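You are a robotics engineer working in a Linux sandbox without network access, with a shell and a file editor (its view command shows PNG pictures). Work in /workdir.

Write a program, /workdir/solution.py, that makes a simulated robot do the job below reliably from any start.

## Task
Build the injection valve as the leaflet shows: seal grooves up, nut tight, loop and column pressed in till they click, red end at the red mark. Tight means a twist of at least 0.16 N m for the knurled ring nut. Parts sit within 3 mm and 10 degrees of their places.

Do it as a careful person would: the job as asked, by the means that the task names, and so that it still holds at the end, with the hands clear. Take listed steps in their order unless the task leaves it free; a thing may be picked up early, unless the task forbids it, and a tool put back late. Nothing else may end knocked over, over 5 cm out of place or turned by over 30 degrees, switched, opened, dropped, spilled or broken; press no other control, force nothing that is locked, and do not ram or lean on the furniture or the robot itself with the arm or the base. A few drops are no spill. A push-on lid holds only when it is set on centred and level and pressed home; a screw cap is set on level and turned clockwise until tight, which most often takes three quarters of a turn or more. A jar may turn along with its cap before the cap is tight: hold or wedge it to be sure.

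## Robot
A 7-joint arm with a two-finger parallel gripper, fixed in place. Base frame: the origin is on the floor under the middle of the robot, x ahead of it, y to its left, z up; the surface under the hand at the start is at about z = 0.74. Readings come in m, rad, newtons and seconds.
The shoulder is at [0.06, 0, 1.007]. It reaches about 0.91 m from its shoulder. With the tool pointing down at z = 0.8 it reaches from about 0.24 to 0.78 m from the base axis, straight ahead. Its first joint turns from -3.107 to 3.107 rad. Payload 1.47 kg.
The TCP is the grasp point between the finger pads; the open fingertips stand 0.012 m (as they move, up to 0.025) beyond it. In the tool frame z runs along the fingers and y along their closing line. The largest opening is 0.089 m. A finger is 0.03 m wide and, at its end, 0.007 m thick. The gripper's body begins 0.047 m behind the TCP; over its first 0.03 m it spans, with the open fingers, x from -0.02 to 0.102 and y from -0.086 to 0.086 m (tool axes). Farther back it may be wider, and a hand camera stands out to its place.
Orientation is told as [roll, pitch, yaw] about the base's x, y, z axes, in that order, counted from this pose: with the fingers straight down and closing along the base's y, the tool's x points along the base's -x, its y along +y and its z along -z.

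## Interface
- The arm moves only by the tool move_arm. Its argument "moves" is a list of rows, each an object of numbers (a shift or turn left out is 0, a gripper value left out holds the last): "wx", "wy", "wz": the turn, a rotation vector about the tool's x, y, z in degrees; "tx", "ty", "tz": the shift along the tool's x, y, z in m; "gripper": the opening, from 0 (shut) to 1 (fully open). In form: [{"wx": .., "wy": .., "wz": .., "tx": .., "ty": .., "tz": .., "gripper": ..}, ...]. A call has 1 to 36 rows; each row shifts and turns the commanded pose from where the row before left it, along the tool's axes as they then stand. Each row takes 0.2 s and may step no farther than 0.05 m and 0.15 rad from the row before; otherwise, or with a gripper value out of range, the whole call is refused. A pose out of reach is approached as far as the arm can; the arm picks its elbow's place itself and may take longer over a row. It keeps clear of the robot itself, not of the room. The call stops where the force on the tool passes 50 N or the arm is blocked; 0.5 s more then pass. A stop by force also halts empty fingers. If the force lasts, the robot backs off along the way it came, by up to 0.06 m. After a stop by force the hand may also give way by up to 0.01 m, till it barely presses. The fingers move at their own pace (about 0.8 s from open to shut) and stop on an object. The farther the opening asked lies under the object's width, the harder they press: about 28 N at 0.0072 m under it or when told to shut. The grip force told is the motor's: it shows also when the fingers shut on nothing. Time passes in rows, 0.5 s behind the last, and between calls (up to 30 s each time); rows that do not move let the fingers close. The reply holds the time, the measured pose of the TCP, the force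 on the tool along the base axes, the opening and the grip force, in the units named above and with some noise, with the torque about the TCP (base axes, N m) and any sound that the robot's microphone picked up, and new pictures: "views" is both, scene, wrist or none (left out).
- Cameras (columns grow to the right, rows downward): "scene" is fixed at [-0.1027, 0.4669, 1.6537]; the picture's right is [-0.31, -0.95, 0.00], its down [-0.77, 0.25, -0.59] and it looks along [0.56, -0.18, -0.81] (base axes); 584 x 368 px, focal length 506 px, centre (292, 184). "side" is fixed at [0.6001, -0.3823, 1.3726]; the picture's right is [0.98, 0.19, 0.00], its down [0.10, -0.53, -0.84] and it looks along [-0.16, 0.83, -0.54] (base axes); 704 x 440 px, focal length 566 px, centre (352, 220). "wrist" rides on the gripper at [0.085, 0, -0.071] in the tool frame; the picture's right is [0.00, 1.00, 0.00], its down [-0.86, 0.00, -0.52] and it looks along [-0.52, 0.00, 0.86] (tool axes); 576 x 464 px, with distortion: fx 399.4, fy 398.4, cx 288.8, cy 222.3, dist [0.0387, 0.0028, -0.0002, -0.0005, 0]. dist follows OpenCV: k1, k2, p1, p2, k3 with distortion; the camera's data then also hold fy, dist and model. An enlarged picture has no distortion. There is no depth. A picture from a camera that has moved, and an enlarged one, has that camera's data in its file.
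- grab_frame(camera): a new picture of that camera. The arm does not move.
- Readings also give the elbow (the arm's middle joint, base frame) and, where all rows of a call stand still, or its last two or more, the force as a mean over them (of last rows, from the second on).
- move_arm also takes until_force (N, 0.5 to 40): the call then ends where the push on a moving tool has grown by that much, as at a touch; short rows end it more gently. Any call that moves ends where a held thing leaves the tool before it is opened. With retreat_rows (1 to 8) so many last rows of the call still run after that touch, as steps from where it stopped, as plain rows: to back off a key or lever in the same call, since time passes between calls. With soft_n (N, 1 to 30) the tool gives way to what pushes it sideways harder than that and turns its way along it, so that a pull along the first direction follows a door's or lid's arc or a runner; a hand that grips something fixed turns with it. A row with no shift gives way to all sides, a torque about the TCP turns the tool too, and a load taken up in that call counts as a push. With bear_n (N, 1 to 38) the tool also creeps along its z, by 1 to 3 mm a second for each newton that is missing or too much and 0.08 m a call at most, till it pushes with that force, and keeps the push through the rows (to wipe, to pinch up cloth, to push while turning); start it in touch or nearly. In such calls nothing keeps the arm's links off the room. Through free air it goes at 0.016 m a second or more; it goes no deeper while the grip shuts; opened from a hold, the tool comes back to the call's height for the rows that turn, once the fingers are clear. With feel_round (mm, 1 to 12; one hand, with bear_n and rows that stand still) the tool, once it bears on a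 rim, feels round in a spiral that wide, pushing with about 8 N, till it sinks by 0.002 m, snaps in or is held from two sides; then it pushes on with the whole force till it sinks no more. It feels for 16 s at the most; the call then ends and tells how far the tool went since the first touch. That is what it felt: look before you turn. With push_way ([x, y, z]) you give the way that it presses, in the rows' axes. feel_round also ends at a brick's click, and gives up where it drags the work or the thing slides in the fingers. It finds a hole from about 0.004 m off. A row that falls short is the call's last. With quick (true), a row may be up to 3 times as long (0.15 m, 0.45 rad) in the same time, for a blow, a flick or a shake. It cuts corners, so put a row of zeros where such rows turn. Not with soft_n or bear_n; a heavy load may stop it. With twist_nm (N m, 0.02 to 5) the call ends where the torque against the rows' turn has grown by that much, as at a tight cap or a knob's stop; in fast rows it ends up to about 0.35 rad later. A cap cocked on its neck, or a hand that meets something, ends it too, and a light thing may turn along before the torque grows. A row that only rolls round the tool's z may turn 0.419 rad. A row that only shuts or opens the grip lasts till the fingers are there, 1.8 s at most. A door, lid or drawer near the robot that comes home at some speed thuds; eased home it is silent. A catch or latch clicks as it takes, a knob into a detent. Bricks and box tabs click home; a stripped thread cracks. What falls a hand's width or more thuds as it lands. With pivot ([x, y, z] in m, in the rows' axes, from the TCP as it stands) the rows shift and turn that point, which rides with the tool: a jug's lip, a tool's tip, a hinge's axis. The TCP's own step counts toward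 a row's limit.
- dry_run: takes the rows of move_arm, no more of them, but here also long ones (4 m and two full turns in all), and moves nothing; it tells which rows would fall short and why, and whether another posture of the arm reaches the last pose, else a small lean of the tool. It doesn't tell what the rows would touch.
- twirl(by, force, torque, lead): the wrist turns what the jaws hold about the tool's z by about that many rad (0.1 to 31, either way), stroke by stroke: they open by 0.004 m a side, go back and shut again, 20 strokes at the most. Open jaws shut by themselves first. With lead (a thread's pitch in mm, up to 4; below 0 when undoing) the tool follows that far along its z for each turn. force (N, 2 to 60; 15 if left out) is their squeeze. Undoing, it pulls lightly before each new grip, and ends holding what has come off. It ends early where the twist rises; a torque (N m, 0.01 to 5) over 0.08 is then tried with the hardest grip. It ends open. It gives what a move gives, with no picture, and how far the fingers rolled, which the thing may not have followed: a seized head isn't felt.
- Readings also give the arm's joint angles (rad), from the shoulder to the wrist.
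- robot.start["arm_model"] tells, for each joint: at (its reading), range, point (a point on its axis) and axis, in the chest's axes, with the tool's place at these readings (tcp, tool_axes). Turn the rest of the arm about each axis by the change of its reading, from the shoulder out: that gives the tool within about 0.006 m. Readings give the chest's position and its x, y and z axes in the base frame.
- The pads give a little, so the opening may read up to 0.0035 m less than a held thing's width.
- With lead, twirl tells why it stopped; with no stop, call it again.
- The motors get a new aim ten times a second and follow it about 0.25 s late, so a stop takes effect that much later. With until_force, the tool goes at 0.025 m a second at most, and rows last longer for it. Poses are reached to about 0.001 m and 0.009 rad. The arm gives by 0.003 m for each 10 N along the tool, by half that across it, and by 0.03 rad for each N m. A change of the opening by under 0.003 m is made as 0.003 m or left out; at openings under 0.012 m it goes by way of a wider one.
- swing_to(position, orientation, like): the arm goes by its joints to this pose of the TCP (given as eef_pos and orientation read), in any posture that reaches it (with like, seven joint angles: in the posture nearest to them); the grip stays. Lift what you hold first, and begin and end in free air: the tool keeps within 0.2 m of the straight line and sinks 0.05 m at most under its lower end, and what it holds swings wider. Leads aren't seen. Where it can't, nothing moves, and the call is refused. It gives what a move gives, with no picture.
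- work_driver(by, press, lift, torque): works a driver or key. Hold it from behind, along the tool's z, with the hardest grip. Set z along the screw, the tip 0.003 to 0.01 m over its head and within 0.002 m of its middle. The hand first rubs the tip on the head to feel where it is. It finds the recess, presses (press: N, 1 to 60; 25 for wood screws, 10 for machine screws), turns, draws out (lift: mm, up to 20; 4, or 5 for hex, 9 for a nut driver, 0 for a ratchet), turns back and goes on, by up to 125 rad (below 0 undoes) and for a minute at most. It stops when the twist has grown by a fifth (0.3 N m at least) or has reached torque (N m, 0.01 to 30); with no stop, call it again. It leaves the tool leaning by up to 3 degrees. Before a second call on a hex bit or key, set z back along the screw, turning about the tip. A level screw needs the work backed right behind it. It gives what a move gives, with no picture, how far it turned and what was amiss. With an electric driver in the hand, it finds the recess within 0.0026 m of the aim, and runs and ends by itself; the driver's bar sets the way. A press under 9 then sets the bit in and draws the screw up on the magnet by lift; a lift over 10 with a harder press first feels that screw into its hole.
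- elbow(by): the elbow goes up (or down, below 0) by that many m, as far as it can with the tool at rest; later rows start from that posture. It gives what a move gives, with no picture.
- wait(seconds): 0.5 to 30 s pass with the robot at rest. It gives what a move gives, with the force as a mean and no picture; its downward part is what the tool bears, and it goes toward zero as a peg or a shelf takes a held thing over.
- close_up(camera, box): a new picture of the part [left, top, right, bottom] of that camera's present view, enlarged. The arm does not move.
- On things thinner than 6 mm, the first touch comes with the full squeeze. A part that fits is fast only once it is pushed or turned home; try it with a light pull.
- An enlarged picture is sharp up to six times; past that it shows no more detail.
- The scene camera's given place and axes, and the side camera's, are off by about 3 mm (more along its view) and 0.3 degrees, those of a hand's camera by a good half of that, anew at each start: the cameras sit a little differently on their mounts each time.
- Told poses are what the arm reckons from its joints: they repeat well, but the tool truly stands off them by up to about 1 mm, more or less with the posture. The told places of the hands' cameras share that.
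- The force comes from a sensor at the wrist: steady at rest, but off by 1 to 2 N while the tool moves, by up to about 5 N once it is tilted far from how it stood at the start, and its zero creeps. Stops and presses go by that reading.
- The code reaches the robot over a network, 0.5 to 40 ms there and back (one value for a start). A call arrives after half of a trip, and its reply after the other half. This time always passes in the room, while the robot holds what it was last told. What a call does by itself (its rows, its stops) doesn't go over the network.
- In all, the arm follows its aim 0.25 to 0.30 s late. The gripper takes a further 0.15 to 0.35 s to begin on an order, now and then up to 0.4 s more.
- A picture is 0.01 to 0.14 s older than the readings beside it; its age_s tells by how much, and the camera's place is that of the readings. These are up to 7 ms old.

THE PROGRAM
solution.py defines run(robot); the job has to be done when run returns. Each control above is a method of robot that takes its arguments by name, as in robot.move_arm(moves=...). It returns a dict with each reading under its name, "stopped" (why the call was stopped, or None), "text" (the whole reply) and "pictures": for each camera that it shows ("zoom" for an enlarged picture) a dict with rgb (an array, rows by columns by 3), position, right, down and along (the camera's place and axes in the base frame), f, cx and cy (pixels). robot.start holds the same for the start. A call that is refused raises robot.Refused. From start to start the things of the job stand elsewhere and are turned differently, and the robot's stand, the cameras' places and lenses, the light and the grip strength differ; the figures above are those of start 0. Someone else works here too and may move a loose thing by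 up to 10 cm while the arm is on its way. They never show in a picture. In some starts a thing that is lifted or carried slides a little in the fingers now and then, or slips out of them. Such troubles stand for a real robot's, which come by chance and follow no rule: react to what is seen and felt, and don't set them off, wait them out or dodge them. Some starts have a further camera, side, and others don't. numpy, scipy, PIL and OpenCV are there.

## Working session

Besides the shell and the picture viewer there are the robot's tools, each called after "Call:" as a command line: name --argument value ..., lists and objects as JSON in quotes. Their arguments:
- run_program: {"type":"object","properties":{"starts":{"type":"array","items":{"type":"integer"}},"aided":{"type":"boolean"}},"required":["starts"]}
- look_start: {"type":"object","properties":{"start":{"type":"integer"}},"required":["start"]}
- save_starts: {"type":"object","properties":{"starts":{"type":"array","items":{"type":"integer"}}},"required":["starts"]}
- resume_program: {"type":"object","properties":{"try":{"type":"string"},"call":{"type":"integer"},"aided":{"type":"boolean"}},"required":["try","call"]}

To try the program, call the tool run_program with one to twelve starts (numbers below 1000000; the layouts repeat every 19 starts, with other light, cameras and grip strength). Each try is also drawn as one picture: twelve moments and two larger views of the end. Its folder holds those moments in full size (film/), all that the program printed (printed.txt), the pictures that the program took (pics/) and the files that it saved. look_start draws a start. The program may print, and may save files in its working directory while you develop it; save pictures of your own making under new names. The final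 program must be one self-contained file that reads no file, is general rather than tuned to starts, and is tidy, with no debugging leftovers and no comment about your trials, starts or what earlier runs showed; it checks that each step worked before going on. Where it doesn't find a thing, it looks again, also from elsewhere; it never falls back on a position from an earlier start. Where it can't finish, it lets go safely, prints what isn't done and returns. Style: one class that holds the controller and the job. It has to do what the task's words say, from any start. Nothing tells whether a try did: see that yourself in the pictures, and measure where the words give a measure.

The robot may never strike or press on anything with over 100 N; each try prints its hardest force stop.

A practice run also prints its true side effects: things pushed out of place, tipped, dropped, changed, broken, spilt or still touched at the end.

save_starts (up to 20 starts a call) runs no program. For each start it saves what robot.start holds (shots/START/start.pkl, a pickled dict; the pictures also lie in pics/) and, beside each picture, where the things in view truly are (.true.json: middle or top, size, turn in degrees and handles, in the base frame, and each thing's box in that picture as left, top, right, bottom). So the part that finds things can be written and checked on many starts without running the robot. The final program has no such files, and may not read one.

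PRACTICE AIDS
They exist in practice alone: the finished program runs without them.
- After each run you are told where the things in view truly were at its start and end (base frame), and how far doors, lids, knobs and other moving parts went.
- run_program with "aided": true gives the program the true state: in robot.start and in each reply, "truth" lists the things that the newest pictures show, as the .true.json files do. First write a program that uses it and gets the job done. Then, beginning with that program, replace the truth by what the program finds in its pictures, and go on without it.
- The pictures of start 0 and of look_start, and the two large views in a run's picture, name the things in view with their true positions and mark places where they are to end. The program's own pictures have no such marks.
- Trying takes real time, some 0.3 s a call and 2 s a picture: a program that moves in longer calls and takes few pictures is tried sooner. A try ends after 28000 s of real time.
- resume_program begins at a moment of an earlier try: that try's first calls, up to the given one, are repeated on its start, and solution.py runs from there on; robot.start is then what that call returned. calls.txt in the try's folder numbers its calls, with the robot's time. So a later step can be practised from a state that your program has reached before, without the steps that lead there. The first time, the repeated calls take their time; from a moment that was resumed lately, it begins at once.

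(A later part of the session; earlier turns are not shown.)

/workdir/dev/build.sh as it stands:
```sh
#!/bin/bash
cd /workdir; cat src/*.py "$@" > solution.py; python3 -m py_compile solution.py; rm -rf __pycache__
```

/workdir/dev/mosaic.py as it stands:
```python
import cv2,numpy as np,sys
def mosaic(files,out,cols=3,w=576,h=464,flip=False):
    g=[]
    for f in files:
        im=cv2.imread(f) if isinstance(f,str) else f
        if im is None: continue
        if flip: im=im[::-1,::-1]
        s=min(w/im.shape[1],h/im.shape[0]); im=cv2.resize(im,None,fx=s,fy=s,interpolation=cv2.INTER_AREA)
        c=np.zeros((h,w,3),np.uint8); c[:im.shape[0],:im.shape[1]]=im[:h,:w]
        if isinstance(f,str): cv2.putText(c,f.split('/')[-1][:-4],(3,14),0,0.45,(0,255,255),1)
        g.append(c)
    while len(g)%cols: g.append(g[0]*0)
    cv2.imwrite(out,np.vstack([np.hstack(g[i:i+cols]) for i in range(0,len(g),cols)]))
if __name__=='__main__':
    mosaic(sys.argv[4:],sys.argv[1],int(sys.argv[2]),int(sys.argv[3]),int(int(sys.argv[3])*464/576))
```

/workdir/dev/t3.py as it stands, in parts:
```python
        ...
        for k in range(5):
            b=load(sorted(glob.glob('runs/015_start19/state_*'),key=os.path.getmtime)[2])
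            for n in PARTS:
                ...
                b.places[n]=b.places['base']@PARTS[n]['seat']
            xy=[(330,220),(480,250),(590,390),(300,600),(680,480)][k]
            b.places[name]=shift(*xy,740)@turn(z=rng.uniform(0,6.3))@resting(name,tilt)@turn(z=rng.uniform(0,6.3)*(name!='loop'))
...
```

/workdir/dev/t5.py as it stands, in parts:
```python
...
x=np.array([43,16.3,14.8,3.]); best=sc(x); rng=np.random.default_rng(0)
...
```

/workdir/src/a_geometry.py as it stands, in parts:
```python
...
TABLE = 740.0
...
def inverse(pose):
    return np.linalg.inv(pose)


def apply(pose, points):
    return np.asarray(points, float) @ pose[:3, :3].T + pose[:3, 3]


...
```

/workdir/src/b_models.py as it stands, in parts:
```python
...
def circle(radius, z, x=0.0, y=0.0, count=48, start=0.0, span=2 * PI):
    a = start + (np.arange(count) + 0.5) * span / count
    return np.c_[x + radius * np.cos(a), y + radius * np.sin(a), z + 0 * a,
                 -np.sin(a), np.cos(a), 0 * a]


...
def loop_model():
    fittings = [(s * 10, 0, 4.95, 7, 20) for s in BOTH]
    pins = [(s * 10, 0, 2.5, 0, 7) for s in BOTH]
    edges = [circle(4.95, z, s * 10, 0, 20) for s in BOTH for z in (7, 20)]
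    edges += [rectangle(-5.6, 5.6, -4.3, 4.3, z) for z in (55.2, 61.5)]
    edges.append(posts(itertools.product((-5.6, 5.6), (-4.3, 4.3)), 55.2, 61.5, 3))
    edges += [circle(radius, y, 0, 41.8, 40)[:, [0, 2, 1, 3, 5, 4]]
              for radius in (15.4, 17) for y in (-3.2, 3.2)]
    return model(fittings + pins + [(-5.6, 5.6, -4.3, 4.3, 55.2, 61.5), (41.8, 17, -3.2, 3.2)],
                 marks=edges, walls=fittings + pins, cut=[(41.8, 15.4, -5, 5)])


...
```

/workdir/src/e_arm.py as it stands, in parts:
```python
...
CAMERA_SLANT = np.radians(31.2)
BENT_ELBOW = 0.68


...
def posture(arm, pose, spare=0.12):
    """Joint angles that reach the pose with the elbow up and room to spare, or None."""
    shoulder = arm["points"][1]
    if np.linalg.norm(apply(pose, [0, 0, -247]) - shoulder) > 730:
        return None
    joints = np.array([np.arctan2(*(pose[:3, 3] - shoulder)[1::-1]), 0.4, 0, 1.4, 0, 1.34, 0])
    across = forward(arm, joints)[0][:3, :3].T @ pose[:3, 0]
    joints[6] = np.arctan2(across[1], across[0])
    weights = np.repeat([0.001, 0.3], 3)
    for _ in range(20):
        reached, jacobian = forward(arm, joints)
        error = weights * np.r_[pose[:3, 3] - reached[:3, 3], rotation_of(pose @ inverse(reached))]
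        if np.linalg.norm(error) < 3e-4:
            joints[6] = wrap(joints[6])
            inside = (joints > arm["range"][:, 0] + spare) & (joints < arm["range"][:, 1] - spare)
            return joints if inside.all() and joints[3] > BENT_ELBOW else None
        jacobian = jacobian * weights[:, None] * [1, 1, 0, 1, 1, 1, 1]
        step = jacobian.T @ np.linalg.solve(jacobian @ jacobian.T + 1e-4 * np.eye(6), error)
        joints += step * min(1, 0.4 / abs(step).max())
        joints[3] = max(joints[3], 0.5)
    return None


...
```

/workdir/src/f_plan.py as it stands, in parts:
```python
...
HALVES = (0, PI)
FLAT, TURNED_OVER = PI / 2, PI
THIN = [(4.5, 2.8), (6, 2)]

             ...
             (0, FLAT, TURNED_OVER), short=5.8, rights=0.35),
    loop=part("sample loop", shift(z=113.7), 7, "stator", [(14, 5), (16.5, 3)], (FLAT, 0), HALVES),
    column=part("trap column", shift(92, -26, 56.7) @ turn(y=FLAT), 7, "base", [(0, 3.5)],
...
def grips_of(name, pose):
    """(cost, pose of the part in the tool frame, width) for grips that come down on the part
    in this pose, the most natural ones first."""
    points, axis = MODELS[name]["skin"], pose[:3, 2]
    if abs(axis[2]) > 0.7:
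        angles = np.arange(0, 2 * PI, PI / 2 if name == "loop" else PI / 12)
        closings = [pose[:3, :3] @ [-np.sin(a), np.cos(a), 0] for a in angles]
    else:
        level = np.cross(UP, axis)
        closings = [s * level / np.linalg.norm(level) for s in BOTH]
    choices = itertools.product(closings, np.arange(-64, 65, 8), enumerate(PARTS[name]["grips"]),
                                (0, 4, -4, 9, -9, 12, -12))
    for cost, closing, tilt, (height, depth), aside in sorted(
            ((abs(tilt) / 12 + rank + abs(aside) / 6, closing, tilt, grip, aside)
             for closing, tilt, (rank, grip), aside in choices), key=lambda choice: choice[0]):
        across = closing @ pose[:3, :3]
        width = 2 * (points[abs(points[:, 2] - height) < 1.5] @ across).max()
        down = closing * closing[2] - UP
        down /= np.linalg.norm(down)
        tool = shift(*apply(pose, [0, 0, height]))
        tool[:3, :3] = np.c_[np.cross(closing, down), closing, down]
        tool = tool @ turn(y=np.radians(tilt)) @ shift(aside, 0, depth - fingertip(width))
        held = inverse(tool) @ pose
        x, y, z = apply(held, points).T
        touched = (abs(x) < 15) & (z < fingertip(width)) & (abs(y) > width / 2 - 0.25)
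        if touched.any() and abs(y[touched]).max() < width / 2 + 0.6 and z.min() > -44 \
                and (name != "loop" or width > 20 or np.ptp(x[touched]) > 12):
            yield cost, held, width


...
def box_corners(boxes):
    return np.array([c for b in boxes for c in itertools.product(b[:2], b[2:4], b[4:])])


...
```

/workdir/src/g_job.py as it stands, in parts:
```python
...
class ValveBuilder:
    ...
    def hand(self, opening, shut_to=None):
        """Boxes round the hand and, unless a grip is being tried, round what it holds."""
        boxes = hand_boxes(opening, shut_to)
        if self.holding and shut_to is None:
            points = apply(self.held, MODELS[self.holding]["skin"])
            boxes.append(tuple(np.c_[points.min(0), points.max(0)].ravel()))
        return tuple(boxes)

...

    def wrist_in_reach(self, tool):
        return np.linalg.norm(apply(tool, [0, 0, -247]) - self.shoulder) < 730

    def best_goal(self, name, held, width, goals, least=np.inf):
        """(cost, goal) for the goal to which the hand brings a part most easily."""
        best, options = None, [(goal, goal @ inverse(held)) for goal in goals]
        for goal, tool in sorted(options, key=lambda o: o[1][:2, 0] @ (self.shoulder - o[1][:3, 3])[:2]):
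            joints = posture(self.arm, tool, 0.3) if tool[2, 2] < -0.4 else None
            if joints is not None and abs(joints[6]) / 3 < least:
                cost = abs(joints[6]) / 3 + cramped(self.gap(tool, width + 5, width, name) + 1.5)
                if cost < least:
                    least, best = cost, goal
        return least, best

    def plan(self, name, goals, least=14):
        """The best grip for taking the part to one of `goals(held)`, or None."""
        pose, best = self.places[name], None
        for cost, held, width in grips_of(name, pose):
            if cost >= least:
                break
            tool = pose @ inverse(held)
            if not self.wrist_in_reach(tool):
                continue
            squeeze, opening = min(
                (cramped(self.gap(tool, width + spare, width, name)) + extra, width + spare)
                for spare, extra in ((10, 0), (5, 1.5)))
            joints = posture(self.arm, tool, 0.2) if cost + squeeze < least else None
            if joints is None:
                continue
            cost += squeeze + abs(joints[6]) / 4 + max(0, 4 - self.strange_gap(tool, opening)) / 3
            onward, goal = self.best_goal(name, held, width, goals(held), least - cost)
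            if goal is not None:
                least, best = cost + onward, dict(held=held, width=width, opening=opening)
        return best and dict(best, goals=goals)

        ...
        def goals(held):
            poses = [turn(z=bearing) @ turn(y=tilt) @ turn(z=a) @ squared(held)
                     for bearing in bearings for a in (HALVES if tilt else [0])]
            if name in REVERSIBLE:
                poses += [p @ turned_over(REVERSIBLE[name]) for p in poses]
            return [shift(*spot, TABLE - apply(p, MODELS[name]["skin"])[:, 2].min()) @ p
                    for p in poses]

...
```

View /workdir/m.png

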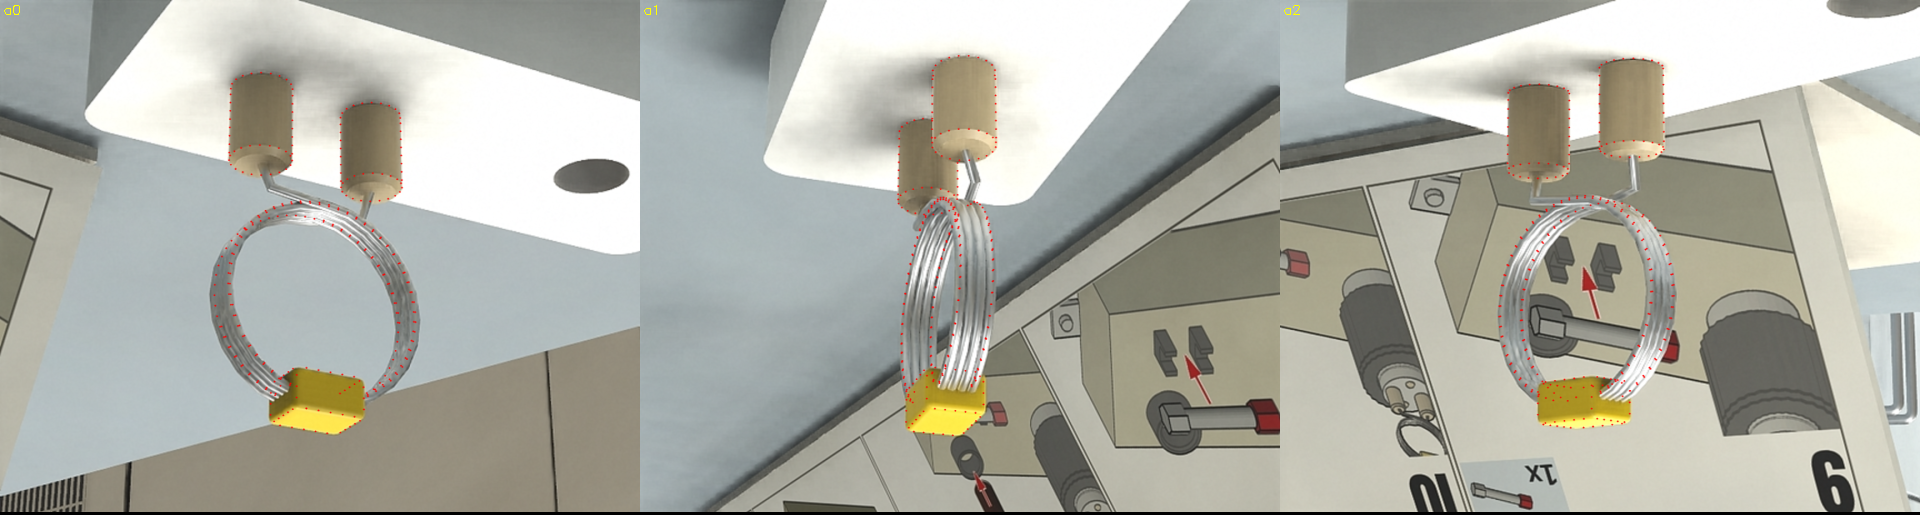

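```bash
cd /workdir && python3 - <<'E'
def sub(p,a,b):
    s=open(p).read(); assert a in s,(p,a); open(p,'w').write(s.replace(a,b))
sub('src/b_models.py','''circle(radius, y, 0, 41.8, 40)[:, [0, 2, 1, 3, 5, 4]]
              for radius in (15.4, 17) for y in (-3.2, 3.2)]''','''circle(radius, y, 0, 42.5, 32)[:, [0, 2, 1, 3, 5, 4]]
              for radius in (15.25, 16.75) for y in (-2.7, 2.7)]''')
sub('src/b_models.py','(41.8, 17, -3.2, 3.2)','(42.5, 16.75, -2.7, 2.7)')
sub('src/b_models.py','(41.8, 15.4, -5, 5)','(42.5, 15.25, -5, 5)')
sub('src/f_plan.py','THIN = [(4.5, 2.8), (6, 2)]','THIN = [(4.5, 2.8), (6, 2), (2, 2)]')
sub('src/f_plan.py','''"stator", [(14, 5), (16.5, 3)], (FLAT, 0), HALVES),''','''"stator", [(42.5, 8), (42.5, 3), (16.5, 3)],
              (FLAT, 0), HALVES),''')
sub('src/f_plan.py','''or width > 20 or np.ptp(x[touched]) > 12):''','''or width > 20 or width > 8 and np.ptp(x[touched]) > 12):''')
sub('src/g_job.py','''    def wrist_in_reach(self, tool):
        return np.linalg.norm(apply(tool, [0, 0, -247]) - self.shoulder) < 730
''','''    def may_reach(self, tool, width):
        """A quick test: the hand points downwards, clears the table and is within arm's length."""
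        return (tool[2, 2] < -0.4 and np.linalg.norm(apply(tool, WRIST) - self.shoulder) < REACH
                and apply(tool, box_corners(self.hand(width + 5, width)))[:, 2].min() > TABLE + 1.2)
''')
sub('src/g_job.py','''joints = posture(self.arm, tool, 0.3) if tool[2, 2] < -0.4 else None''','''joints = posture(self.arm, tool, 0.3) if self.may_reach(tool, width) else None''')
sub('src/g_job.py','''            if not self.wrist_in_reach(tool):
                continue
''','''            if not self.may_reach(tool, width) or not any(
                    self.may_reach(goal @ inverse(held), width) for goal in goals(held)):
                continue
''')
sub('src/e_arm.py','''BENT_ELBOW = 0.68
''','''WRIST, REACH, BENT_ELBOW = (0, 0, -247), 730, 0.68
''')
sub('src/e_arm.py','''apply(pose, [0, 0, -247]) - shoulder) > 730''','''apply(pose, WRIST) - shoulder) > REACH''')
E
dev/build.sh dev/hooks.py; sed -i 's/runs\/015_start19\/state_\*/runs\/016_start0\/state_*/; s/(680,480)\]/(560,120)]/' dev/t3.py; timeout 500 python3 dev/t3.py loop seal
```

```text
loop 1.57 0:0>0 0:0>0 0:0>0 0:0>0 0:0>0 LOOP | 0:0>0 0:0>0 0:0>0 0:0>0 0:0>0 LOOP | 0:0>0 0:0>0 0:0>0 0:0>0 0:0>0 LOOP | 0:0>0 0:0>0 0:0>0 0:0>0 0:0>0 LOOP | 0:0>0 0:0>0 0:0>0 0:0>0 0:0>0 LOOP 6 s
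seal 1.57 D32>58 | D24>66 | 0:24>66 D0>0 | 1:16>51 D0>0 | 1:16>51 D0>0 11 s
seal 3.14 NONE | NONE | NONE | NONE | NONE 50 s
```

Call:
run_program --starts '[0,1,2,3]' --aided true

```text
start 0: the program ran to its end; ended at 134 s after 83 calls; force stops 0; side effects: none; picture: runs/017_start0/film.png
truly, at the start (base frame, m): thrust bearing middle [0.411, 0.308, 0.744], turned 45.0 degrees; rotor shaft middle [0.521, 0.471, 0.759], turned -120.0 degrees; rotor seal middle [0.303, 0.606, 0.744], turned 69.0 degrees; stator ring middle [0.353, 0.367, 0.753], turned 87.0 degrees; stator middle [0.299, 0.425, 0.751], turned -48.0 degrees; waste vial middle [0.616, 0.475, 0.764], turned -150.0 degrees; knurled ring nut middle [0.501, 0.158, 0.765], turned -86.0 degrees; sample loop middle [0.472, 0.606, 0.788], turned -22.0 degrees; trap column middle [0.638, 0.266, 0.747], turned 54.0 degrees; yellow stopcock middle [0.644, 0.197, 0.775], turned -45.0 degrees; blue stopcock middle [0.675, 0.166, 0.775], turned -45.0 degrees; blue sorbent cartridge middle [0.678, 0.231, 0.777], turned -45.0 degrees
truly, at the end (base frame, m): thrust bearing middle [0.393, 0.471, 0.817], turned 45.0 degrees; rotor shaft middle [0.393, 0.471, 0.818], turned -45.0 degrees; rotor seal middle [0.309, 0.612, 0.744], turned -58.0 degrees; stator ring middle [0.353, 0.367, 0.753], turned 87.0 degrees; stator middle [0.299, 0.425, 0.751], turned -48.0 degrees; waste vial middle [0.616, 0.475, 0.764], turned -150.0 degrees; knurled ring nut middle [0.501, 0.158, 0.765], turned -86.0 degrees; sample loop middle [0.472, 0.606, 0.788], turned -22.0 degrees; trap column middle [0.638, 0.266, 0.747], turned 54.0 degrees; valve parts stand middle [0.448, 0.616, 0.752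], turned -22.0 degrees
install seal: it slipped out of the fingers | install seal: there is no way to grip it | install seal: there is no way to grip it | install seal: there is no way to grip it | install seal: there is no way to grip it | install seal: there is no way to grip it | install seal: there is no way to grip it | Not fitted: rotor seal, stator ring, stator, ring nut, sample loop, trap column, waste vial

start 1: the program ran to its end; ended at 354 s after 218 calls; force stops 0; side effects: none; picture: runs/017_start1/film.png
truly, at the start (base frame, m): thrust bearing middle [0.609, 0.049, 0.744], turned -115.0 degrees; rotor shaft middle [0.642, 0.1, 0.759], turned -6.0 degrees; rotor seal middle [0.537, 0.407, 0.744], turned 117.0 degrees; stator ring middle [0.7, 0.175, 0.753], turned 130.0 degrees; stator middle [0.776, 0.045, 0.751], turned -46.0 degrees; waste vial middle [0.689, 0.101, 0.764], turned 83.0 degrees; knurled ring nut middle [0.362, 0.104, 0.765], turned 93.0 degrees; sample loop middle [0.673, 0.267, 0.788], turned -88.0 degrees; trap column middle [0.397, 0.235, 0.747], turned 179.0 degrees
truly, at the end (base frame, m): thrust bearing middle [0.561, 0.305, 0.817], turned -85.0 degrees; rotor shaft middle [0.56, 0.305, 0.818], turned -90.0 degrees; rotor seal middle [0.56, 0.305, 0.835], turned 90.0 degrees; stator ring middle [0.56, 0.305, 0.826], turned 90.0 degrees; stator middle [0.56, 0.305, 0.85], turned -90.0 degrees; waste vial middle [0.689, 0.101, 0.764], turned 83.0 degrees; knurled ring nut middle [0.56, 0.305, 0.826], turned 108.0 degrees; sample loop middle [0.56, 0.305, 0.885], turned -91.0 degrees; trap column middle [0.534, 0.212, 0.797], turned -90.0 degrees
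install column: it doesn't sit in its place | install column: there is no way to grip it | install column: there is no way to grip it | install column: there is no way to grip it | install column: there is no way to grip it | install column: there is no way to grip it | install column: there is no way to grip it | Not fitted: trap column, waste vial

start 2: the program ran to its end; ended at 381 s after 228 calls; force stops 0; side effects: none; picture: runs/017_start2/film.png
truly, at the start (base frame, m): thrust bearing middle [0.231, 0.64, 0.744], turned -162.0 degrees; rotor shaft middle [0.426, 0.743, 0.759], turned 109.0 degrees; rotor seal middle [0.177, 0.616, 0.744], turned -78.0 degrees; stator ring middle [0.267, 0.416, 0.753], turned 38.0 degrees; stator middle [0.511, 0.56, 0.751], turned 24.0 degrees; waste vial middle [0.426, 0.554, 0.764], turned -154.0 degrees; knurled ring nut middle [0.473, 0.296, 0.765], turned -42.0 degrees; sample loop middle [0.345, 0.646, 0.788], turned -35.0 degrees; trap column middle [0.571, 0.461, 0.747], turned 72.0 degrees
truly, at the end (base frame, m): thrust bearing middle [0.322, 0.541, 0.817], turned -162.0 degrees; rotor shaft middle [0.322, 0.541, 0.818], turned 135.0 degrees; rotor seal middle [0.322, 0.542, 0.835], turned -45.0 degrees; stator ring middle [0.322, 0.541, 0.826], turned -45.0 degrees; stator middle [0.322, 0.541, 0.85], turned -45.0 degrees; waste vial middle [0.41, 0.488, 0.809], turned -171.0 degrees; knurled ring nut middle [0.322, 0.541, 0.827], turned 8.0 degrees; sample loop middle [0.322, 0.541, 0.885], turned -45.0 degrees; trap column middle [0.369, 0.457, 0.797], turned -45.0 degrees; valve parts stand middle [0.324, 0.66, 0.752], turned -35.0 degrees; blue fraction tube middle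 [0.639, 0.333, 0.789], turned -45.0 degrees; blue sorbent cartridge middle [0.607, 0.302, 0.777], turned -45.0 degrees; yellow stopcock middle [0.573, 0.268, 0.775], turned -45.0 degrees; red fraction tube middle [0.67, 0.302, 0.789], turned -45.0 degrees; yellow sorbent cartridge middle [0.639, 0.271, 0.777], turned -45.0 degrees; blue stopcock middle [0.604, 0.236, 0.775], turned -45.0 degrees
install loop: it doesn't sit in its place | The valve is built.

start 3: the program ran to its end; ended at 321 s after 187 calls; force stops 0; side effects: none; picture: runs/017_start3/film.png
truly, at the start (base frame, m): thrust bearing middle [0.643, 0.132, 0.744], turned 65.0 degrees; rotor shaft middle [0.712, 0.099, 0.759], turned 25.0 degrees; rotor seal middle [0.457, 0.271, 0.744], turned -125.0 degrees; stator ring middle [0.742, 0.298, 0.753], turned 89.0 degrees; stator middle [0.425, 0.164, 0.751], turned 19.0 degrees; waste vial middle [0.563, 0.012, 0.764], turned 9.0 degrees; knurled ring nut middle [0.462, 0.021, 0.765], turned 100.0 degrees; sample loop middle [0.674, 0.275, 0.788], turned -80.0 degrees; trap column middle [0.645, 0.022, 0.747], turned 169.0 degrees; valve parts stand middle [0.67, 0.3, 0.752], turned -80.0 degrees
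truly, at the end (base frame, m): thrust bearing middle [0.56, 0.205, 0.817], turned 79.0 degrees; rotor shaft middle [0.56, 0.205, 0.818], turned 90.0 degrees; rotor seal middle [0.56, 0.205, 0.835], turned -90.0 degrees; stator ring middle [0.56, 0.205, 0.826], turned 90.0 degrees; stator middle [0.56, 0.205, 0.85], turned 89.0 degrees; waste vial middle [0.563, 0.012, 0.764], turned 9.0 degrees; knurled ring nut middle [0.56, 0.205, 0.827], turned 138.0 degrees; sample loop middle [0.56, 0.205, 0.885], turned -91.0 degrees; trap column middle [0.534, 0.113, 0.797], turned -90.0 degrees; yellow stopcock middle [0.544, -0.166, 0.775], turned -90.0 degrees; blue sorbent cartridge middle [0.593, -0.166, 0.777], turned -90.0 degrees; blue fraction tube middle [0.637, -0.166, 0.789], turned -90.0 degrees; blue stopcock middle [0.544, -0.21, 0.775], turned -90.0 degrees; yellow sorbent cartridge middle [0.593, -0.21, 0.777], turned -90.0 degrees; red fraction tube middle [0.637, -0.21, 0.789], turned -90.0 degrees; vacuum gauge middle [0.681, -0.21, 0.788], turned -90.0 degrees
install column: it doesn't sit in its place | install column: there is no way to grip it | install column: there is no way to grip it | install column: there is no way to grip it | install column: there is no way to grip it | install column: there is no way to grip it | install column: there is no way to grip it | Not fitted: trap column, waste vial
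```

```bash
cd /workdir && for s in 1 2 3; do echo "== $s"; sed -n '/plan loop/,$p' runs/017_start$s/log.txt | grep -v 'none$\|no way\|False$' | cut -c1-200 | head -n $([ $s = 2 ] && echo 110 || echo 62); done | grep -v '^   o.* loop 0.[0-4]'
```

```text
== 1
[278] plan loop open 43 held [ 0.  0. 59.] y90.0 t0.0 j7 0.4
   o78 loop 0.51 n102 [674.1 265.6 756.9] y-87.6 t0.0 d[ 0.1 -0.1 -0.1]
[288]  F[ 0.1 -0.3 -0.2] T[0.05, 0.02, 0.0] w33.9 part [ 37.8 113.   26.8] y2.7 t0.0 :: 
[291]  F[ 0.2 -0.3  0.2] T[0.04, 0.04, 0.01] w33.9 part [  0.5  -0.7 130. ] y0.1 t0.1 :: 
   o79 loop 0.53 n109 [560.1 303.2 869.8] y-90.4 t0.1 d[-0.2 -0.3 -0.2]
   o80 loop 0.52 n109 [560.3 303.2 869.9] y-90.1 t0.7 d[-0.4 -0.3 -0.8]
[291] measure_held held [-0.2  0.4 59.5] y90.3 t0.2
   o87 stator 0.92 n110 [561.7 303.8 839.3] y-90.0 t0.1 d[ 0.5  0.6 -0.1]
[292]  F[ 0.1 -0.5  0.3] T[0.06, 0.01, 0.0] w33.9 part [ -0.7   0.7 123. ] y-0.1 t0.1 :: 
[294]  F[ 0.  -0.5  0.2] T[0.01, 0.07, 0.02] w33.9 part [ -0.9   1.  120. ] y-0.1 t0.1 :: stopped in row 7: FORCE
[296]  F[-1.2 -1.6  9.4] T[-0.09, 0.09, 0.01] w33.9 part [ -0.9   1.9 119.5] y-0.1 t0.6 :: 
[298]  F[ 0.5 -0.2  0.3] T[0.03, 0.06, 0.0] w33.9 part [ -0.4   0.2 130.4] y-0.1 t0.3 :: 
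[299]  F[ 0.4 -0.3  0.1] T[0.04, 0.06, 0.0] w33.9 part [ -0.4   0.3 130.1] y-0.1 t0.3 :: 
   o88 loop 0.53 n109 [559.9 304.  870.1] y-89.7 t0.9 d[-1.4 -0.4  0. ]
[299] measure_held held [-1.7  0.8 59.5] y89.6 t1.1
   o96 stator 0.92 n112 [560.6 303.6 839.5] y-90.0 t0.1 d[-0.5  0.4  0.1]
[300]  F[ 0.2 -0.4  0. ] T[0.04, 0.03, 0.01] w33.9 part [  0.2  -1.2 123.1] y0.1 t0.2 :: 
[301]  F[ 0.2 -0.5 -0.2] T[0.06, 0.03, 0.0] w33.9 part [ -0.1   0.  123.4] y0.1 t0.1 :: 
[303]  F[ 0.3 -1.3  3.8] T[0.02, 0.04, 0.01] w33.9 part [ -0.6  -0.7 114.6] y0.1 t0.3 :: 
[305]  F[-2.2 -2.9  9.6] T[-0.02, 0.12, 0.03] w33.9 part [ -0.8  -0.2 114.4] y0.1 t0.4 :: 
[307]  F[-1.5 -2.1 13.3] T[-0.03, 0.06, 0.01] w33.9 part [ -1.5   1.7 113.1] y0.1 t0.7 :: 
[309]  F[-2.8 -3.6 16.7] T[-0.02, 0.14, 0.0] w33.9 part [ -1.2   2.4 108.1] y0.0 t0.7 :: heard: snap
[310]  F[-0.5 -0.9  0.9] T[0.08, -0.01, 0.01] w33.9 part [ -1.1   1.3 108.2] y-0.0 t0.6 :: 
[310] press True F[-0.5 -0.9  0.9] T[0.08, -0.01, 0.01] w33.9 part [ -1.1   1.3 108.2] y-0.0 t0.6
   o98 loop 0.72 n143 [561.  304.3 854.4] y-91.0 t0.4 d[-1.3 -0.  -1.7]
[314] inspect loop [0.34 0.73 0.01]
[314 cpu2] attempt === ('loop',) True
[314] plan column open 20 held [ 0.   0.  21.3] y90.0 t89.9 j7 0.6
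   o99 column 0.79 n100 [397.7 233.8 746.5] y-91.3 t89.6 d[-0.8 -0.  -1.4]
[322]  F[ 0.3 -0.4 -0.2] T[0.05, 0.05, 0.0] w10.1 part [  71.4 -162.9   15.9] y-1.0 t89.5 :: 
[327]  F[ 0.2 -0.5  0. ] T[0.05, 0.04, 0.0] w10.1 part [ 92.4 -25.7  72.2] y90.0 t90.0 :: 
   o100 column 0.56 n45 [535.6 210.8 812.4] y-0.3 t89.4 d[ 0.8 -0.9  0.2]
   o101 column 0.52 n43 [535.4 209.9 811.6] y-0.7 t89.9 d[ 0.6 -0.4 -0.6]
   o102 column 0.44 n39 [535.6 205.4 801.5] y-0.6 t87.0 d[ 0.8 -1.1 -0.2]
   o103 column 0.51 n43 [535.7 203.6 805.1] y-0.4 t84.5 d[ 0.9 -0.1 -0.2]
   o104 column 0.44 n38 [535.7 208.1 803.1] y-0.8 t79.1 d[0.9 0.  1.2]
   o105 column 0.33 n31 [534.7 212.2 819.3] y-0.9 t79.8 d[-0.1 -0.  -0.7]
   o106 column 0.39 n34 [535.5 211.5 803. ] y-0.6 t70.8 d[0.7 0.  0.5]
   o107 column 0.30 n28 [535.2 201.4 809.4] y0.4 t70.3 d[0.4 0.1 0.2]
[327] measure_held held [-1.1  0.7 22.1] y90.0 t89.0
   o108 base 0.68 n44 [561.2 303.7 740.1] y-90.3 t0.0 d[ 0.3 -0.3  0. ]
[328]  F[ 0.4 -0.4 -0.3] T[0.05, 0.05, 0.0] w10.1 part [ 91.9 -26.   65.7] y90.0 t89.8 :: 
[329]  F[-0.4 -0.9  2.7] T[0.1, 0.09, 0.01] w10.1 part [ 92.5 -25.8  61.4] y90.1 t89.8 :: 
   o109 column 0.42 n53 [534.1 212.1 799.5] y-0.2 t89.9 d[-0.6  0.4 -1.9]
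   o110 column 0.49 n62 [534.2 211.8 797.6] y-0.3 t89.9 d[-0.1  0.1 -0.1]
[332] inspect column lost
install column: it doesn't sit in its place
   o111 column 0.36 n43 [535.  225.3 793.2] y-0.3 t89.2 d[-0.2  0.4  0.8]
== 2
[271] plan loop open 43 held [-0. -0. 59.] y90.0 t0.0 j7 0.2
   o65 loop 0.66 n134 [344.7 645.2 756.3] y-33.9 t0.0 d[-0.3 -0.5 -0.4]
[282]  F[-0.1  0.6 -0.3] T[-0.08, 0.01, 0.0] w34.1 part [-58.5  90.6  26.7] y11.2 t0.0 :: 
[285]  F[0.2 0.4 0. ] T[-0.05, 0.03, 0.01] w34.1 part [ -0.   -1.  129.4] y0.2 t0.1 :: 
   o66 loop 0.74 n156 [321.2 539.5 869.6] y-45.3 t0.2 d[ 0.   0.1 -0.1]
   o67 loop 0.73 n155 [321.1 539.5 869.5] y-45.3 t0.2 d[0.3 0.4 0.4]
   o68 loop 0.73 n153 [321.  539.4 869.3] y-45.4 t0.3 d[-0.8 -0.7  1.5]
[285] measure_held held [ 0.5  0.2 58. ] y90.4 t0.4
   o74 stator 0.94 n108 [321.8 540.5 838.8] y-45.4 t0.2 d[-0.1  0.   0. ]
[286]  F[-0.3  0.4  0. ] T[-0.06, -0.04, 0.01] w34.1 part [  0.5   1.  123. ] y-0.2 t0.2 :: 
[287]  F[-0.2  0.6  0.2] T[-0.08, -0.03, 0.01] w34.1 part [  0.    0.8 123.2] y-0.0 t0.2 :: 
[289]  F[-0.4 -0.2  3.6] T[-0.08, 0.02, 0.02] w34.1 part [  0.    0.4 114.1] y-0.0 t0.3 :: 
[291]  F[-1.3 -2.1 10. ] T[-0.1, 0.03, 0.02] w34.1 part [ -0.3   1.3 114. ] y-0.0 t0.5 :: 
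[293]  F[-0.6 -2.  13.7] T[-0.12, -0.05, 0.02] w34.1 part [ -0.7   3.1 113.1] y-0.2 t0.8 :: 
[295]  F[-0.7 -3.2 16.9] T[-0.09, -0.02, 0.0] w34.1 part [ -0.9   3.4 108.9] y-0.2 t0.9 :: heard: snap
[296]  F[-1.4 -2.2  2. ] T[-0.02, -0.04, 0.01] w34.1 part [ -0.9   2.8 109. ] y-0.1 t0.7 :: 
[296] press True F[-1.4 -2.2  2. ] T[-0.02, -0.04, 0.01] w34.1 part [ -0.9   2.8 109. ] y-0.1 t0.7
   o76 loop 0.61 n119 [322.6 541.  855.9] y-45.1 t0.4 d[-0.9 -1.3 -1. ]
[299] inspect loop [1.25 1.98 0.01]
install loop: it doesn't sit in its place
[299] plan loop open 43 held [-0.3  0.  59. ] y90.0 t0.4 j7 0.3
   o77 loop 0.71 n141 [321.8 540.7 853.9] y-45.5 t0.6 d[-0.8 -0.8 -2. ]
[307]  F[  1.4   3.7 -13.4] T[0.03, -0.01, 0.02] w34.1 part [ -0.3  -0.6 114.4] y-0.4 t1.0 :: 
[309]  F[-0.1  0.5 -0.2] T[-0.07, -0.01, 0.02] w34.1 part [ -0.1   0.1 134.2] y0.1 t0.2 :: heard: pop
   o78 loop 0.70 n148 [321.9 540.4 874. ] y-45.1 t1.0 d[ 0.1  0.2 -0.4]
   o79 loop 0.71 n149 [321.9 540.3 873.9] y-45.1 t1.1 d[-0.5 -0.3 -1.1]
   o80 loop 0.73 n153 [321.8 540.3 873.5] y-44.9 t2.0 d[-0.5 -0.3  2.2]
   o82 loop 0.50 n111 [322.9 541.3 874. ] y-44.9 t9.7 d[-0.1  0.   1.2]
[309] measure_held held [-0.2 -0.  59.1] y90.2 t0.4
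   o86 stator 0.97 n112 [321.4 539.8 838.8] y-45.4 t0.2 d[-0.6 -0.6  0.1]
[310]  F[-0.1  0.8  0.1] T[-0.11, -0.02, 0.01] w34.1 part [  0.   -0.3 124. ] y0.0 t0.1 :: 
[311]  F[-0.2  0.7  0. ] T[-0.1, -0.04, 0.01] w34.1 part [  0.1  -0.7 123.5] y0.0 t0.1 :: 
[313]  F[0.  0.9 4.1] T[-0.09, -0.01, 0.0] w34.1 part [ -0.2  -0.2 114.6] y0.0 t0.0 :: 
[314]  F[-1.4 -1.6 10.7] T[-0.19, -0.03, -0.01] w34.1 part [ -0.4   0.9 114.3] y0.1 t0.4 :: 
[316]  F[-0.5 -1.8 14.1] T[-0.15, -0.04, 0.01] w34.1 part [ -0.9   2.7 113.5] y-0.0 t0.8 :: 
[318]  F[-1.7 -3.2 16.4] T[-0.09, 0.01, 0.0] w34.1 part [ -0.6   2.2 108.4] y0.0 t0.8 :: heard: snap
[320]  F[-0.2  0.9  0.9] T[0.01, -0.03, 0.01] w34.1 part [ -0.7   2.1 108.5] y-0.0 t1.1 :: 
[320] press True F[-0.2  0.9  0.9] T[0.01, -0.03, 0.01] w34.1 part [ -0.7   2.1 108.5] y-0.0 t1.1
   o88 loop 0.64 n128 [321.8 540.7 855.2] y-44.9 t0.2 d[-0.9 -1.5 -1. ]
[323] inspect loop [0.66 1.29 0.  ]
[323] attempt === ('loop',) True
[323] plan column open 20 held [ 0.   0.  21.3] y-90.0 t89.1 j7 -0.5
   o89 column 0.86 n108 [570.6 460.6 747. ] y161.6 t89.7 d[-0.  -0.   0.4]
[333]  F[-0.2  0.6 -0.6] T[-0.09, -0.03, 0.01] w9.9 part [231.6 119.7  16.4] y-153.2 t89.7 :: 
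[338]  F[-0.3  0.6 -0.4] T[-0.09, -0.04, 0.01] w9.9 part [ 92.9 -27.   72.6] y90.2 t89.7 :: 
   o90 column 0.65 n53 [368.  454.6 812.2] y44.9 t89.4 d[-0.1 -0.6 -0.6]
   o91 column 0.65 n52 [367.4 455.2 810.8] y44.9 t89.1 d[-0.6 -0.1 -0.8]
   o92 column 0.60 n53 [365.8 456.9 803.5] y45.0 t85.7 d[ 0.  -0.7  1.2]
   o93 column 0.56 n47 [362.6 460.1 804. ] y44.9 t83.7 d[-0.7 -0.1 -0.4]
   o94 column 0.62 n64 [367.2 455.5 803.7] y45.2 t78.9 d[ 0.2 -0.8  1.2]
   o95 column 0.47 n38 [370.  453.6 819.6] y44.8 t78.9 d[ 0.1  0.2 -0.8]
   o96 column 0.55 n53 [365.5 457.4 807.4] y45.8 t70.1 d[-0.1 -0.4  0.8]
   o97 column 0.37 n30 [362.7 460.2 811. ] y45.1 t69.8 d[ 0.4 -0.9  1.2]
[338] measure_held held [ 0.3  0.5 22.1] y-89.9 t90.0
   o98 base 0.92 n47 [322.  539.9 740.2] y-45.1 t0.0 d[ 0.2 -0.2 -0. ]
[339]  F[-0.3  0.6 -0.7] T[-0.08, -0.05, 0.01] w9.9 part [ 92.2 -25.7  66.9] y90.0 t89.9 :: 
[340]  F[-0.8 -0.6  2.5] T[-0.08, 0.02, 0.03] w9.9 part [ 92.2 -25.7  61.2] y90.0 t89.9 :: 
   o99 column 0.38 n48 [368.5 456.4 801.5] y44.3 t90.0 d[-0.1 -0.1  0.1]
   o100 column 0.51 n64 [368.6 456.4 797.4] y43.7 t89.6 d[-0.  -0.1 -0.3]
[343] inspect column [0.35 0.5  0.02]
[354]  F[-7.4 -9.2 28. ] T[-0.35, 0.15, 0.0] w0.0 tool [369.5 457.8 825. ] y-45.1 t0.5 :: heard: snap
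[356] press True F[-1.1 -0.4  2.7] T[-0.09, -0.04, 0.01] w0.0 tool [369.4 458.2 825.9] y-45.1 t0.6
   o101 column 0.50 n63 [368.6 456.2 796.9] y44.8 t89.4 d[-0.  -0.2 -0. ]
   o102 column 0.51 n64 [368.6 456.2 796.8] y44.8 t89.4 d[ 0.1 -0.   0.1]
[359] inspect column [ 0.4  -0.1   0.01]
[359 cpu1] attempt === ('column',) True
[359] plan vial open 32 held [-0.  0. 43.] y-0.0 t0.0 j7 -0.1
   o103 vial 0.89 n199 [425.5 552.9 740. ] y62.3 t0.0 d[0.1 0.3 0.3]
[369]  F[-0.3  0.6 -0.2] T[-0.09, -0.05, 0.0] w21.6 part [63.9 82.5  9.6] y107.5 t0.0 :: 
[372]  F[-0.1  0.6 -0.2] T[-0.09, -0.02, 0.02] w21.6 part [100.2  23.9  67.3] y90.3 t0.2 :: 
   o104 vial 0.85 n179 [409.4 485.5 807.1] y45.1 t0.3 d[-0.1 -0.3 -0.4]
   o105 vial 0.81 n170 [409.3 485.4 806.7] y45.1 t0.1 d[ 0.1 -0.2  0.1]
[372] measure_held held [-0.2  0.5 44.1] y-0.1 t0.7
   o106 base 0.90 n57 [322.1 540.3 740.1] y-45.1 t0.0 d[ 0.3  0.3 -0. ]
[372]  F[-0.3  0.4 -0.2] T[-0.05, -0.04, 0.01] w21.6 part [99.7 25.4 60.6] y89.9 t0.2 :: 
[373]  F[-0.1  0.5  0. ] T[-0.07, -0.01, 0.02] w21.6 part [100.4  24.3  60.5] y89.9 t0.2 :: 
[376]  F[-0.9 -0.4  3.1] T[-0.15, 0.02, 0.02] w21.6 part [99.8 24.6 44.5] y90.3 t0.2 :: 
   o107 vial 0.96 n181 [409.5 487.1 784.6] y45.2 t0.0 d[-0.2  0.5 -0.1]
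   o108 vial 0.96 n181 [409.5 487.1 784.6] y45.2 t0.0 d[0.2 0.1 0.4]
[379] inspect vial [ 1.04 -0.56  0.  ]
[379 cpu1] attempt === ('vial',) True
The valve is built.
== 3
[260] plan loop open 43 held [-0.  0. 59.] y90.0 t0.0 j7 0.2
   o74 loop 0.61 n121 [673.9 273.9 757. ] y-79.6 t0.0 d[0.1 0.1 0. ]
[271]  F[ 0.3  0.5 -0.5] T[-0.07, 0.05, -0.01] w34.0 part [-70.4 114.3  25.8] y10.6 t0.1 :: 
[274]  F[ 0.2  0.4 -0.5] T[-0.06, 0.03, -0.01] w34.0 part [  0.3   0.1 130. ] y0.3 t0.3 :: 
   o75 loop 0.50 n104 [559.3 203.5 870. ] y-89.6 t0.4 d[-0.1 -0.2 -0.1]
[274] measure_held held [ 0.  -0.1 59.3] y89.9 t0.6
   o83 stator 0.91 n100 [559.6 203.7 839.2] y89.9 t0.2 d[-0.  -0.   0.1]
[276]  F[ 0.3  0.4 -0.5] T[-0.06, 0.03, -0.01] w34.0 part [ -0.4  -0.5 122.7] y0.0 t0.4 :: 
[278]  F[-0.8  0.2  4.2] T[-0.12, 0.14, -0.02] w34.0 part [ -0.1   0.6 114.6] y0.1 t0.3 :: 
[279]  F[-2.1 -1.  10.1] T[-0.14, 0.15, -0.01] w34.0 part [ -0.1   1.9 114.4] y0.1 t0.5 :: 
[281]  F[-3.2 -1.2 15.3] T[-0.15, 0.06, -0.02] w34.0 part [ -0.5   2.9 112.9] y0.0 t0.7 :: heard: snap
[282]  F[-0.3  0.7  0.2] T[-0.09, 0.0, -0.01] w34.0 part [ -0.4   2.5 113. ] y0.1 t0.6 :: 
[282] press True F[-0.3  0.7  0.2] T[-0.09, 0.0, -0.01] w34.0 part [ -0.4   2.5 113. ] y0.1 t0.6
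   o85 loop 0.73 n144 [559.9 203.7 855. ] y-90.4 t0.5 d[-1.8  0.  -1.8]
[286] inspect loop [0.79 1.24 0.01]
[286 cpu1] attempt === ('loop',) True
[286] plan column open 20 held [ 0.   0.  21.3] y90.0 t89.3 j7 0.2
   o86 column 0.87 n109 [644.5  21.  747.2] y-100.9 t89.4 d[-0.5  0.1 -1.1]
[295]  F[ 0.5  0.4 -0.9] T[-0.05, 0.07, -0.01] w10.1 part [182.6  85.9  17.3] y-10.7 t89.4 :: 
[300]  F[ 0.6  0.4 -0.9] T[-0.07, 0.08, -0.01] w10.1 part [ 92.3 -26.2  73. ] y89.9 t89.8 :: 
   o87 column 0.46 n49 [532.5 111.3 813.1] y-0.2 t89.2 d[-0.2 -0.5  0.1]
   o88 column 0.49 n52 [532.4 111.2 813. ] y-0.2 t89.1 d[-0.2 -0.1  0.4]
   o89 column 0.36 n38 [532.6 114.2 814.8] y-0.6 t86.6 d[-0.1 -1.2 -0.4]
   o90 column 0.41 n43 [532.5 110.1 813.8] y0.1 t85.0 d[-0.1 -0.1 -0.6]
   o91 column 0.66 n59 [532.  110.3 805.6] y-0.9 t80.1 d[-0.7 -0.1  0.5]
   o92 column 0.41 n35 [532.8 110.1 818.2] y0.5 t79.3 d[ 0.2 -0.  -0.2]
   o93 column 0.46 n44 [532.1 106.2 807.1] y-1.6 t70.9 d[-0.5 -0.2  0.7]
   o94 column 0.37 n36 [532.6 119.1 812. ] y-0.1 t68.9 d[-0.1 -0.4 -0.5]
[300] measure_held held [-1.4 -0.5 29.3] y90.4 t80.9
[302]  F[ 0.6  0.7 -0.7] T[-0.1, 0.08, -0.02] w10.1 part [ 92.  -25.6  73.1] y90.0 t90.0 :: 
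   o95 column 0.61 n57 [533.3 112.2 813.3] y-0.2 t90.0 d[0.  0.1 0.2]
   o96 column 0.60 n54 [533.3 112.5 813.6] y-0.3 t89.9 d[0.  0.2 0.2]
   o97 column 0.51 n50 [533.2 112.7 812. ] y-0.4 t86.4 d[-0.  -0.6  0.4]
   o98 column 0.56 n45 [533.1 111.7 815.8] y-0.1 t81.3 d[-0.1 -1.2 -1. ]
   o99 column 0.41 n41 [533.2 114.9 810.8] y-0.9 t79.9 d[-0.   0.2  0.6]
   o100 column 0.61 n50 [533.  112.6 817.7] y-0.4 t79.8 d[-0.2  0.7  0.3]
   o101 column 0.40 n37 [533.4 108.  808.2] y1.0 t71.3 d[ 0.1 -1.3  1.1]
   o102 column 0.47 n36 [533.3 113.2 823. ] y-0.0 t71.5 d[0.1 0.9 0.6]
[302] measure_held held [-1.3 -0.5 29.2] y90.4 t80.9
   o103 base 0.77 n33 [559.5 203.9 740.1] y-90.2 t0.0 d[ 0.3 -0.1  0. ]
[303]  F[ 1.   0.5 -0.6] T[-0.07, 0.14, -0.03] w10.1 part [ 92.5 -26.1  65.5] y90.0 t90.0 :: 
[304]  F[ 0.8  0.8 -0.6] T[-0.11, 0.12, -0.02] w10.1 part [ 92.  -26.   60.5] y90.0 t90.0 :: 
   o104 column 0.38 n47 [532.9 112.1 800.6] y0.3 t90.0 d[-0.   0.1  0. ]
   o105 column 0.42 n52 [532.9 112.1 796.5] y-0.2 t89.9 d[0.1 0.  0.1]
[307] inspect column lost
install column: it doesn't sit in its place
   o106 column 0.30 n32 [535.2 125.9 792.1] y-0.4 t89.8 d[-0.2  0.3 -0.3]
   o107 column 0.79 n108 [532.5 112.9 794. ] y-0.6 t88.6 d[ 0.3 -0.2  1.6]
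[316 cpu1] search column [532.5 112.9 794. ] y-0.6 t88.6
Not fitted: trap column, waste vial
```

```bash
cd /workdir && python3 dev/mosaic.py m.png 4 480 runs/017_start1/o078* runs/017_start1/o079* runs/017_start1/o098* runs/017_start1/o099* runs/017_start1/o100* runs/017_start1/o110* runs/017_start3/o087* runs/017_start3/o091* runs/017_start3/o105* runs/017_start3/o107* runs/017_start2/o076* runs/017_start2/o102*
```

```text
(no output)
```

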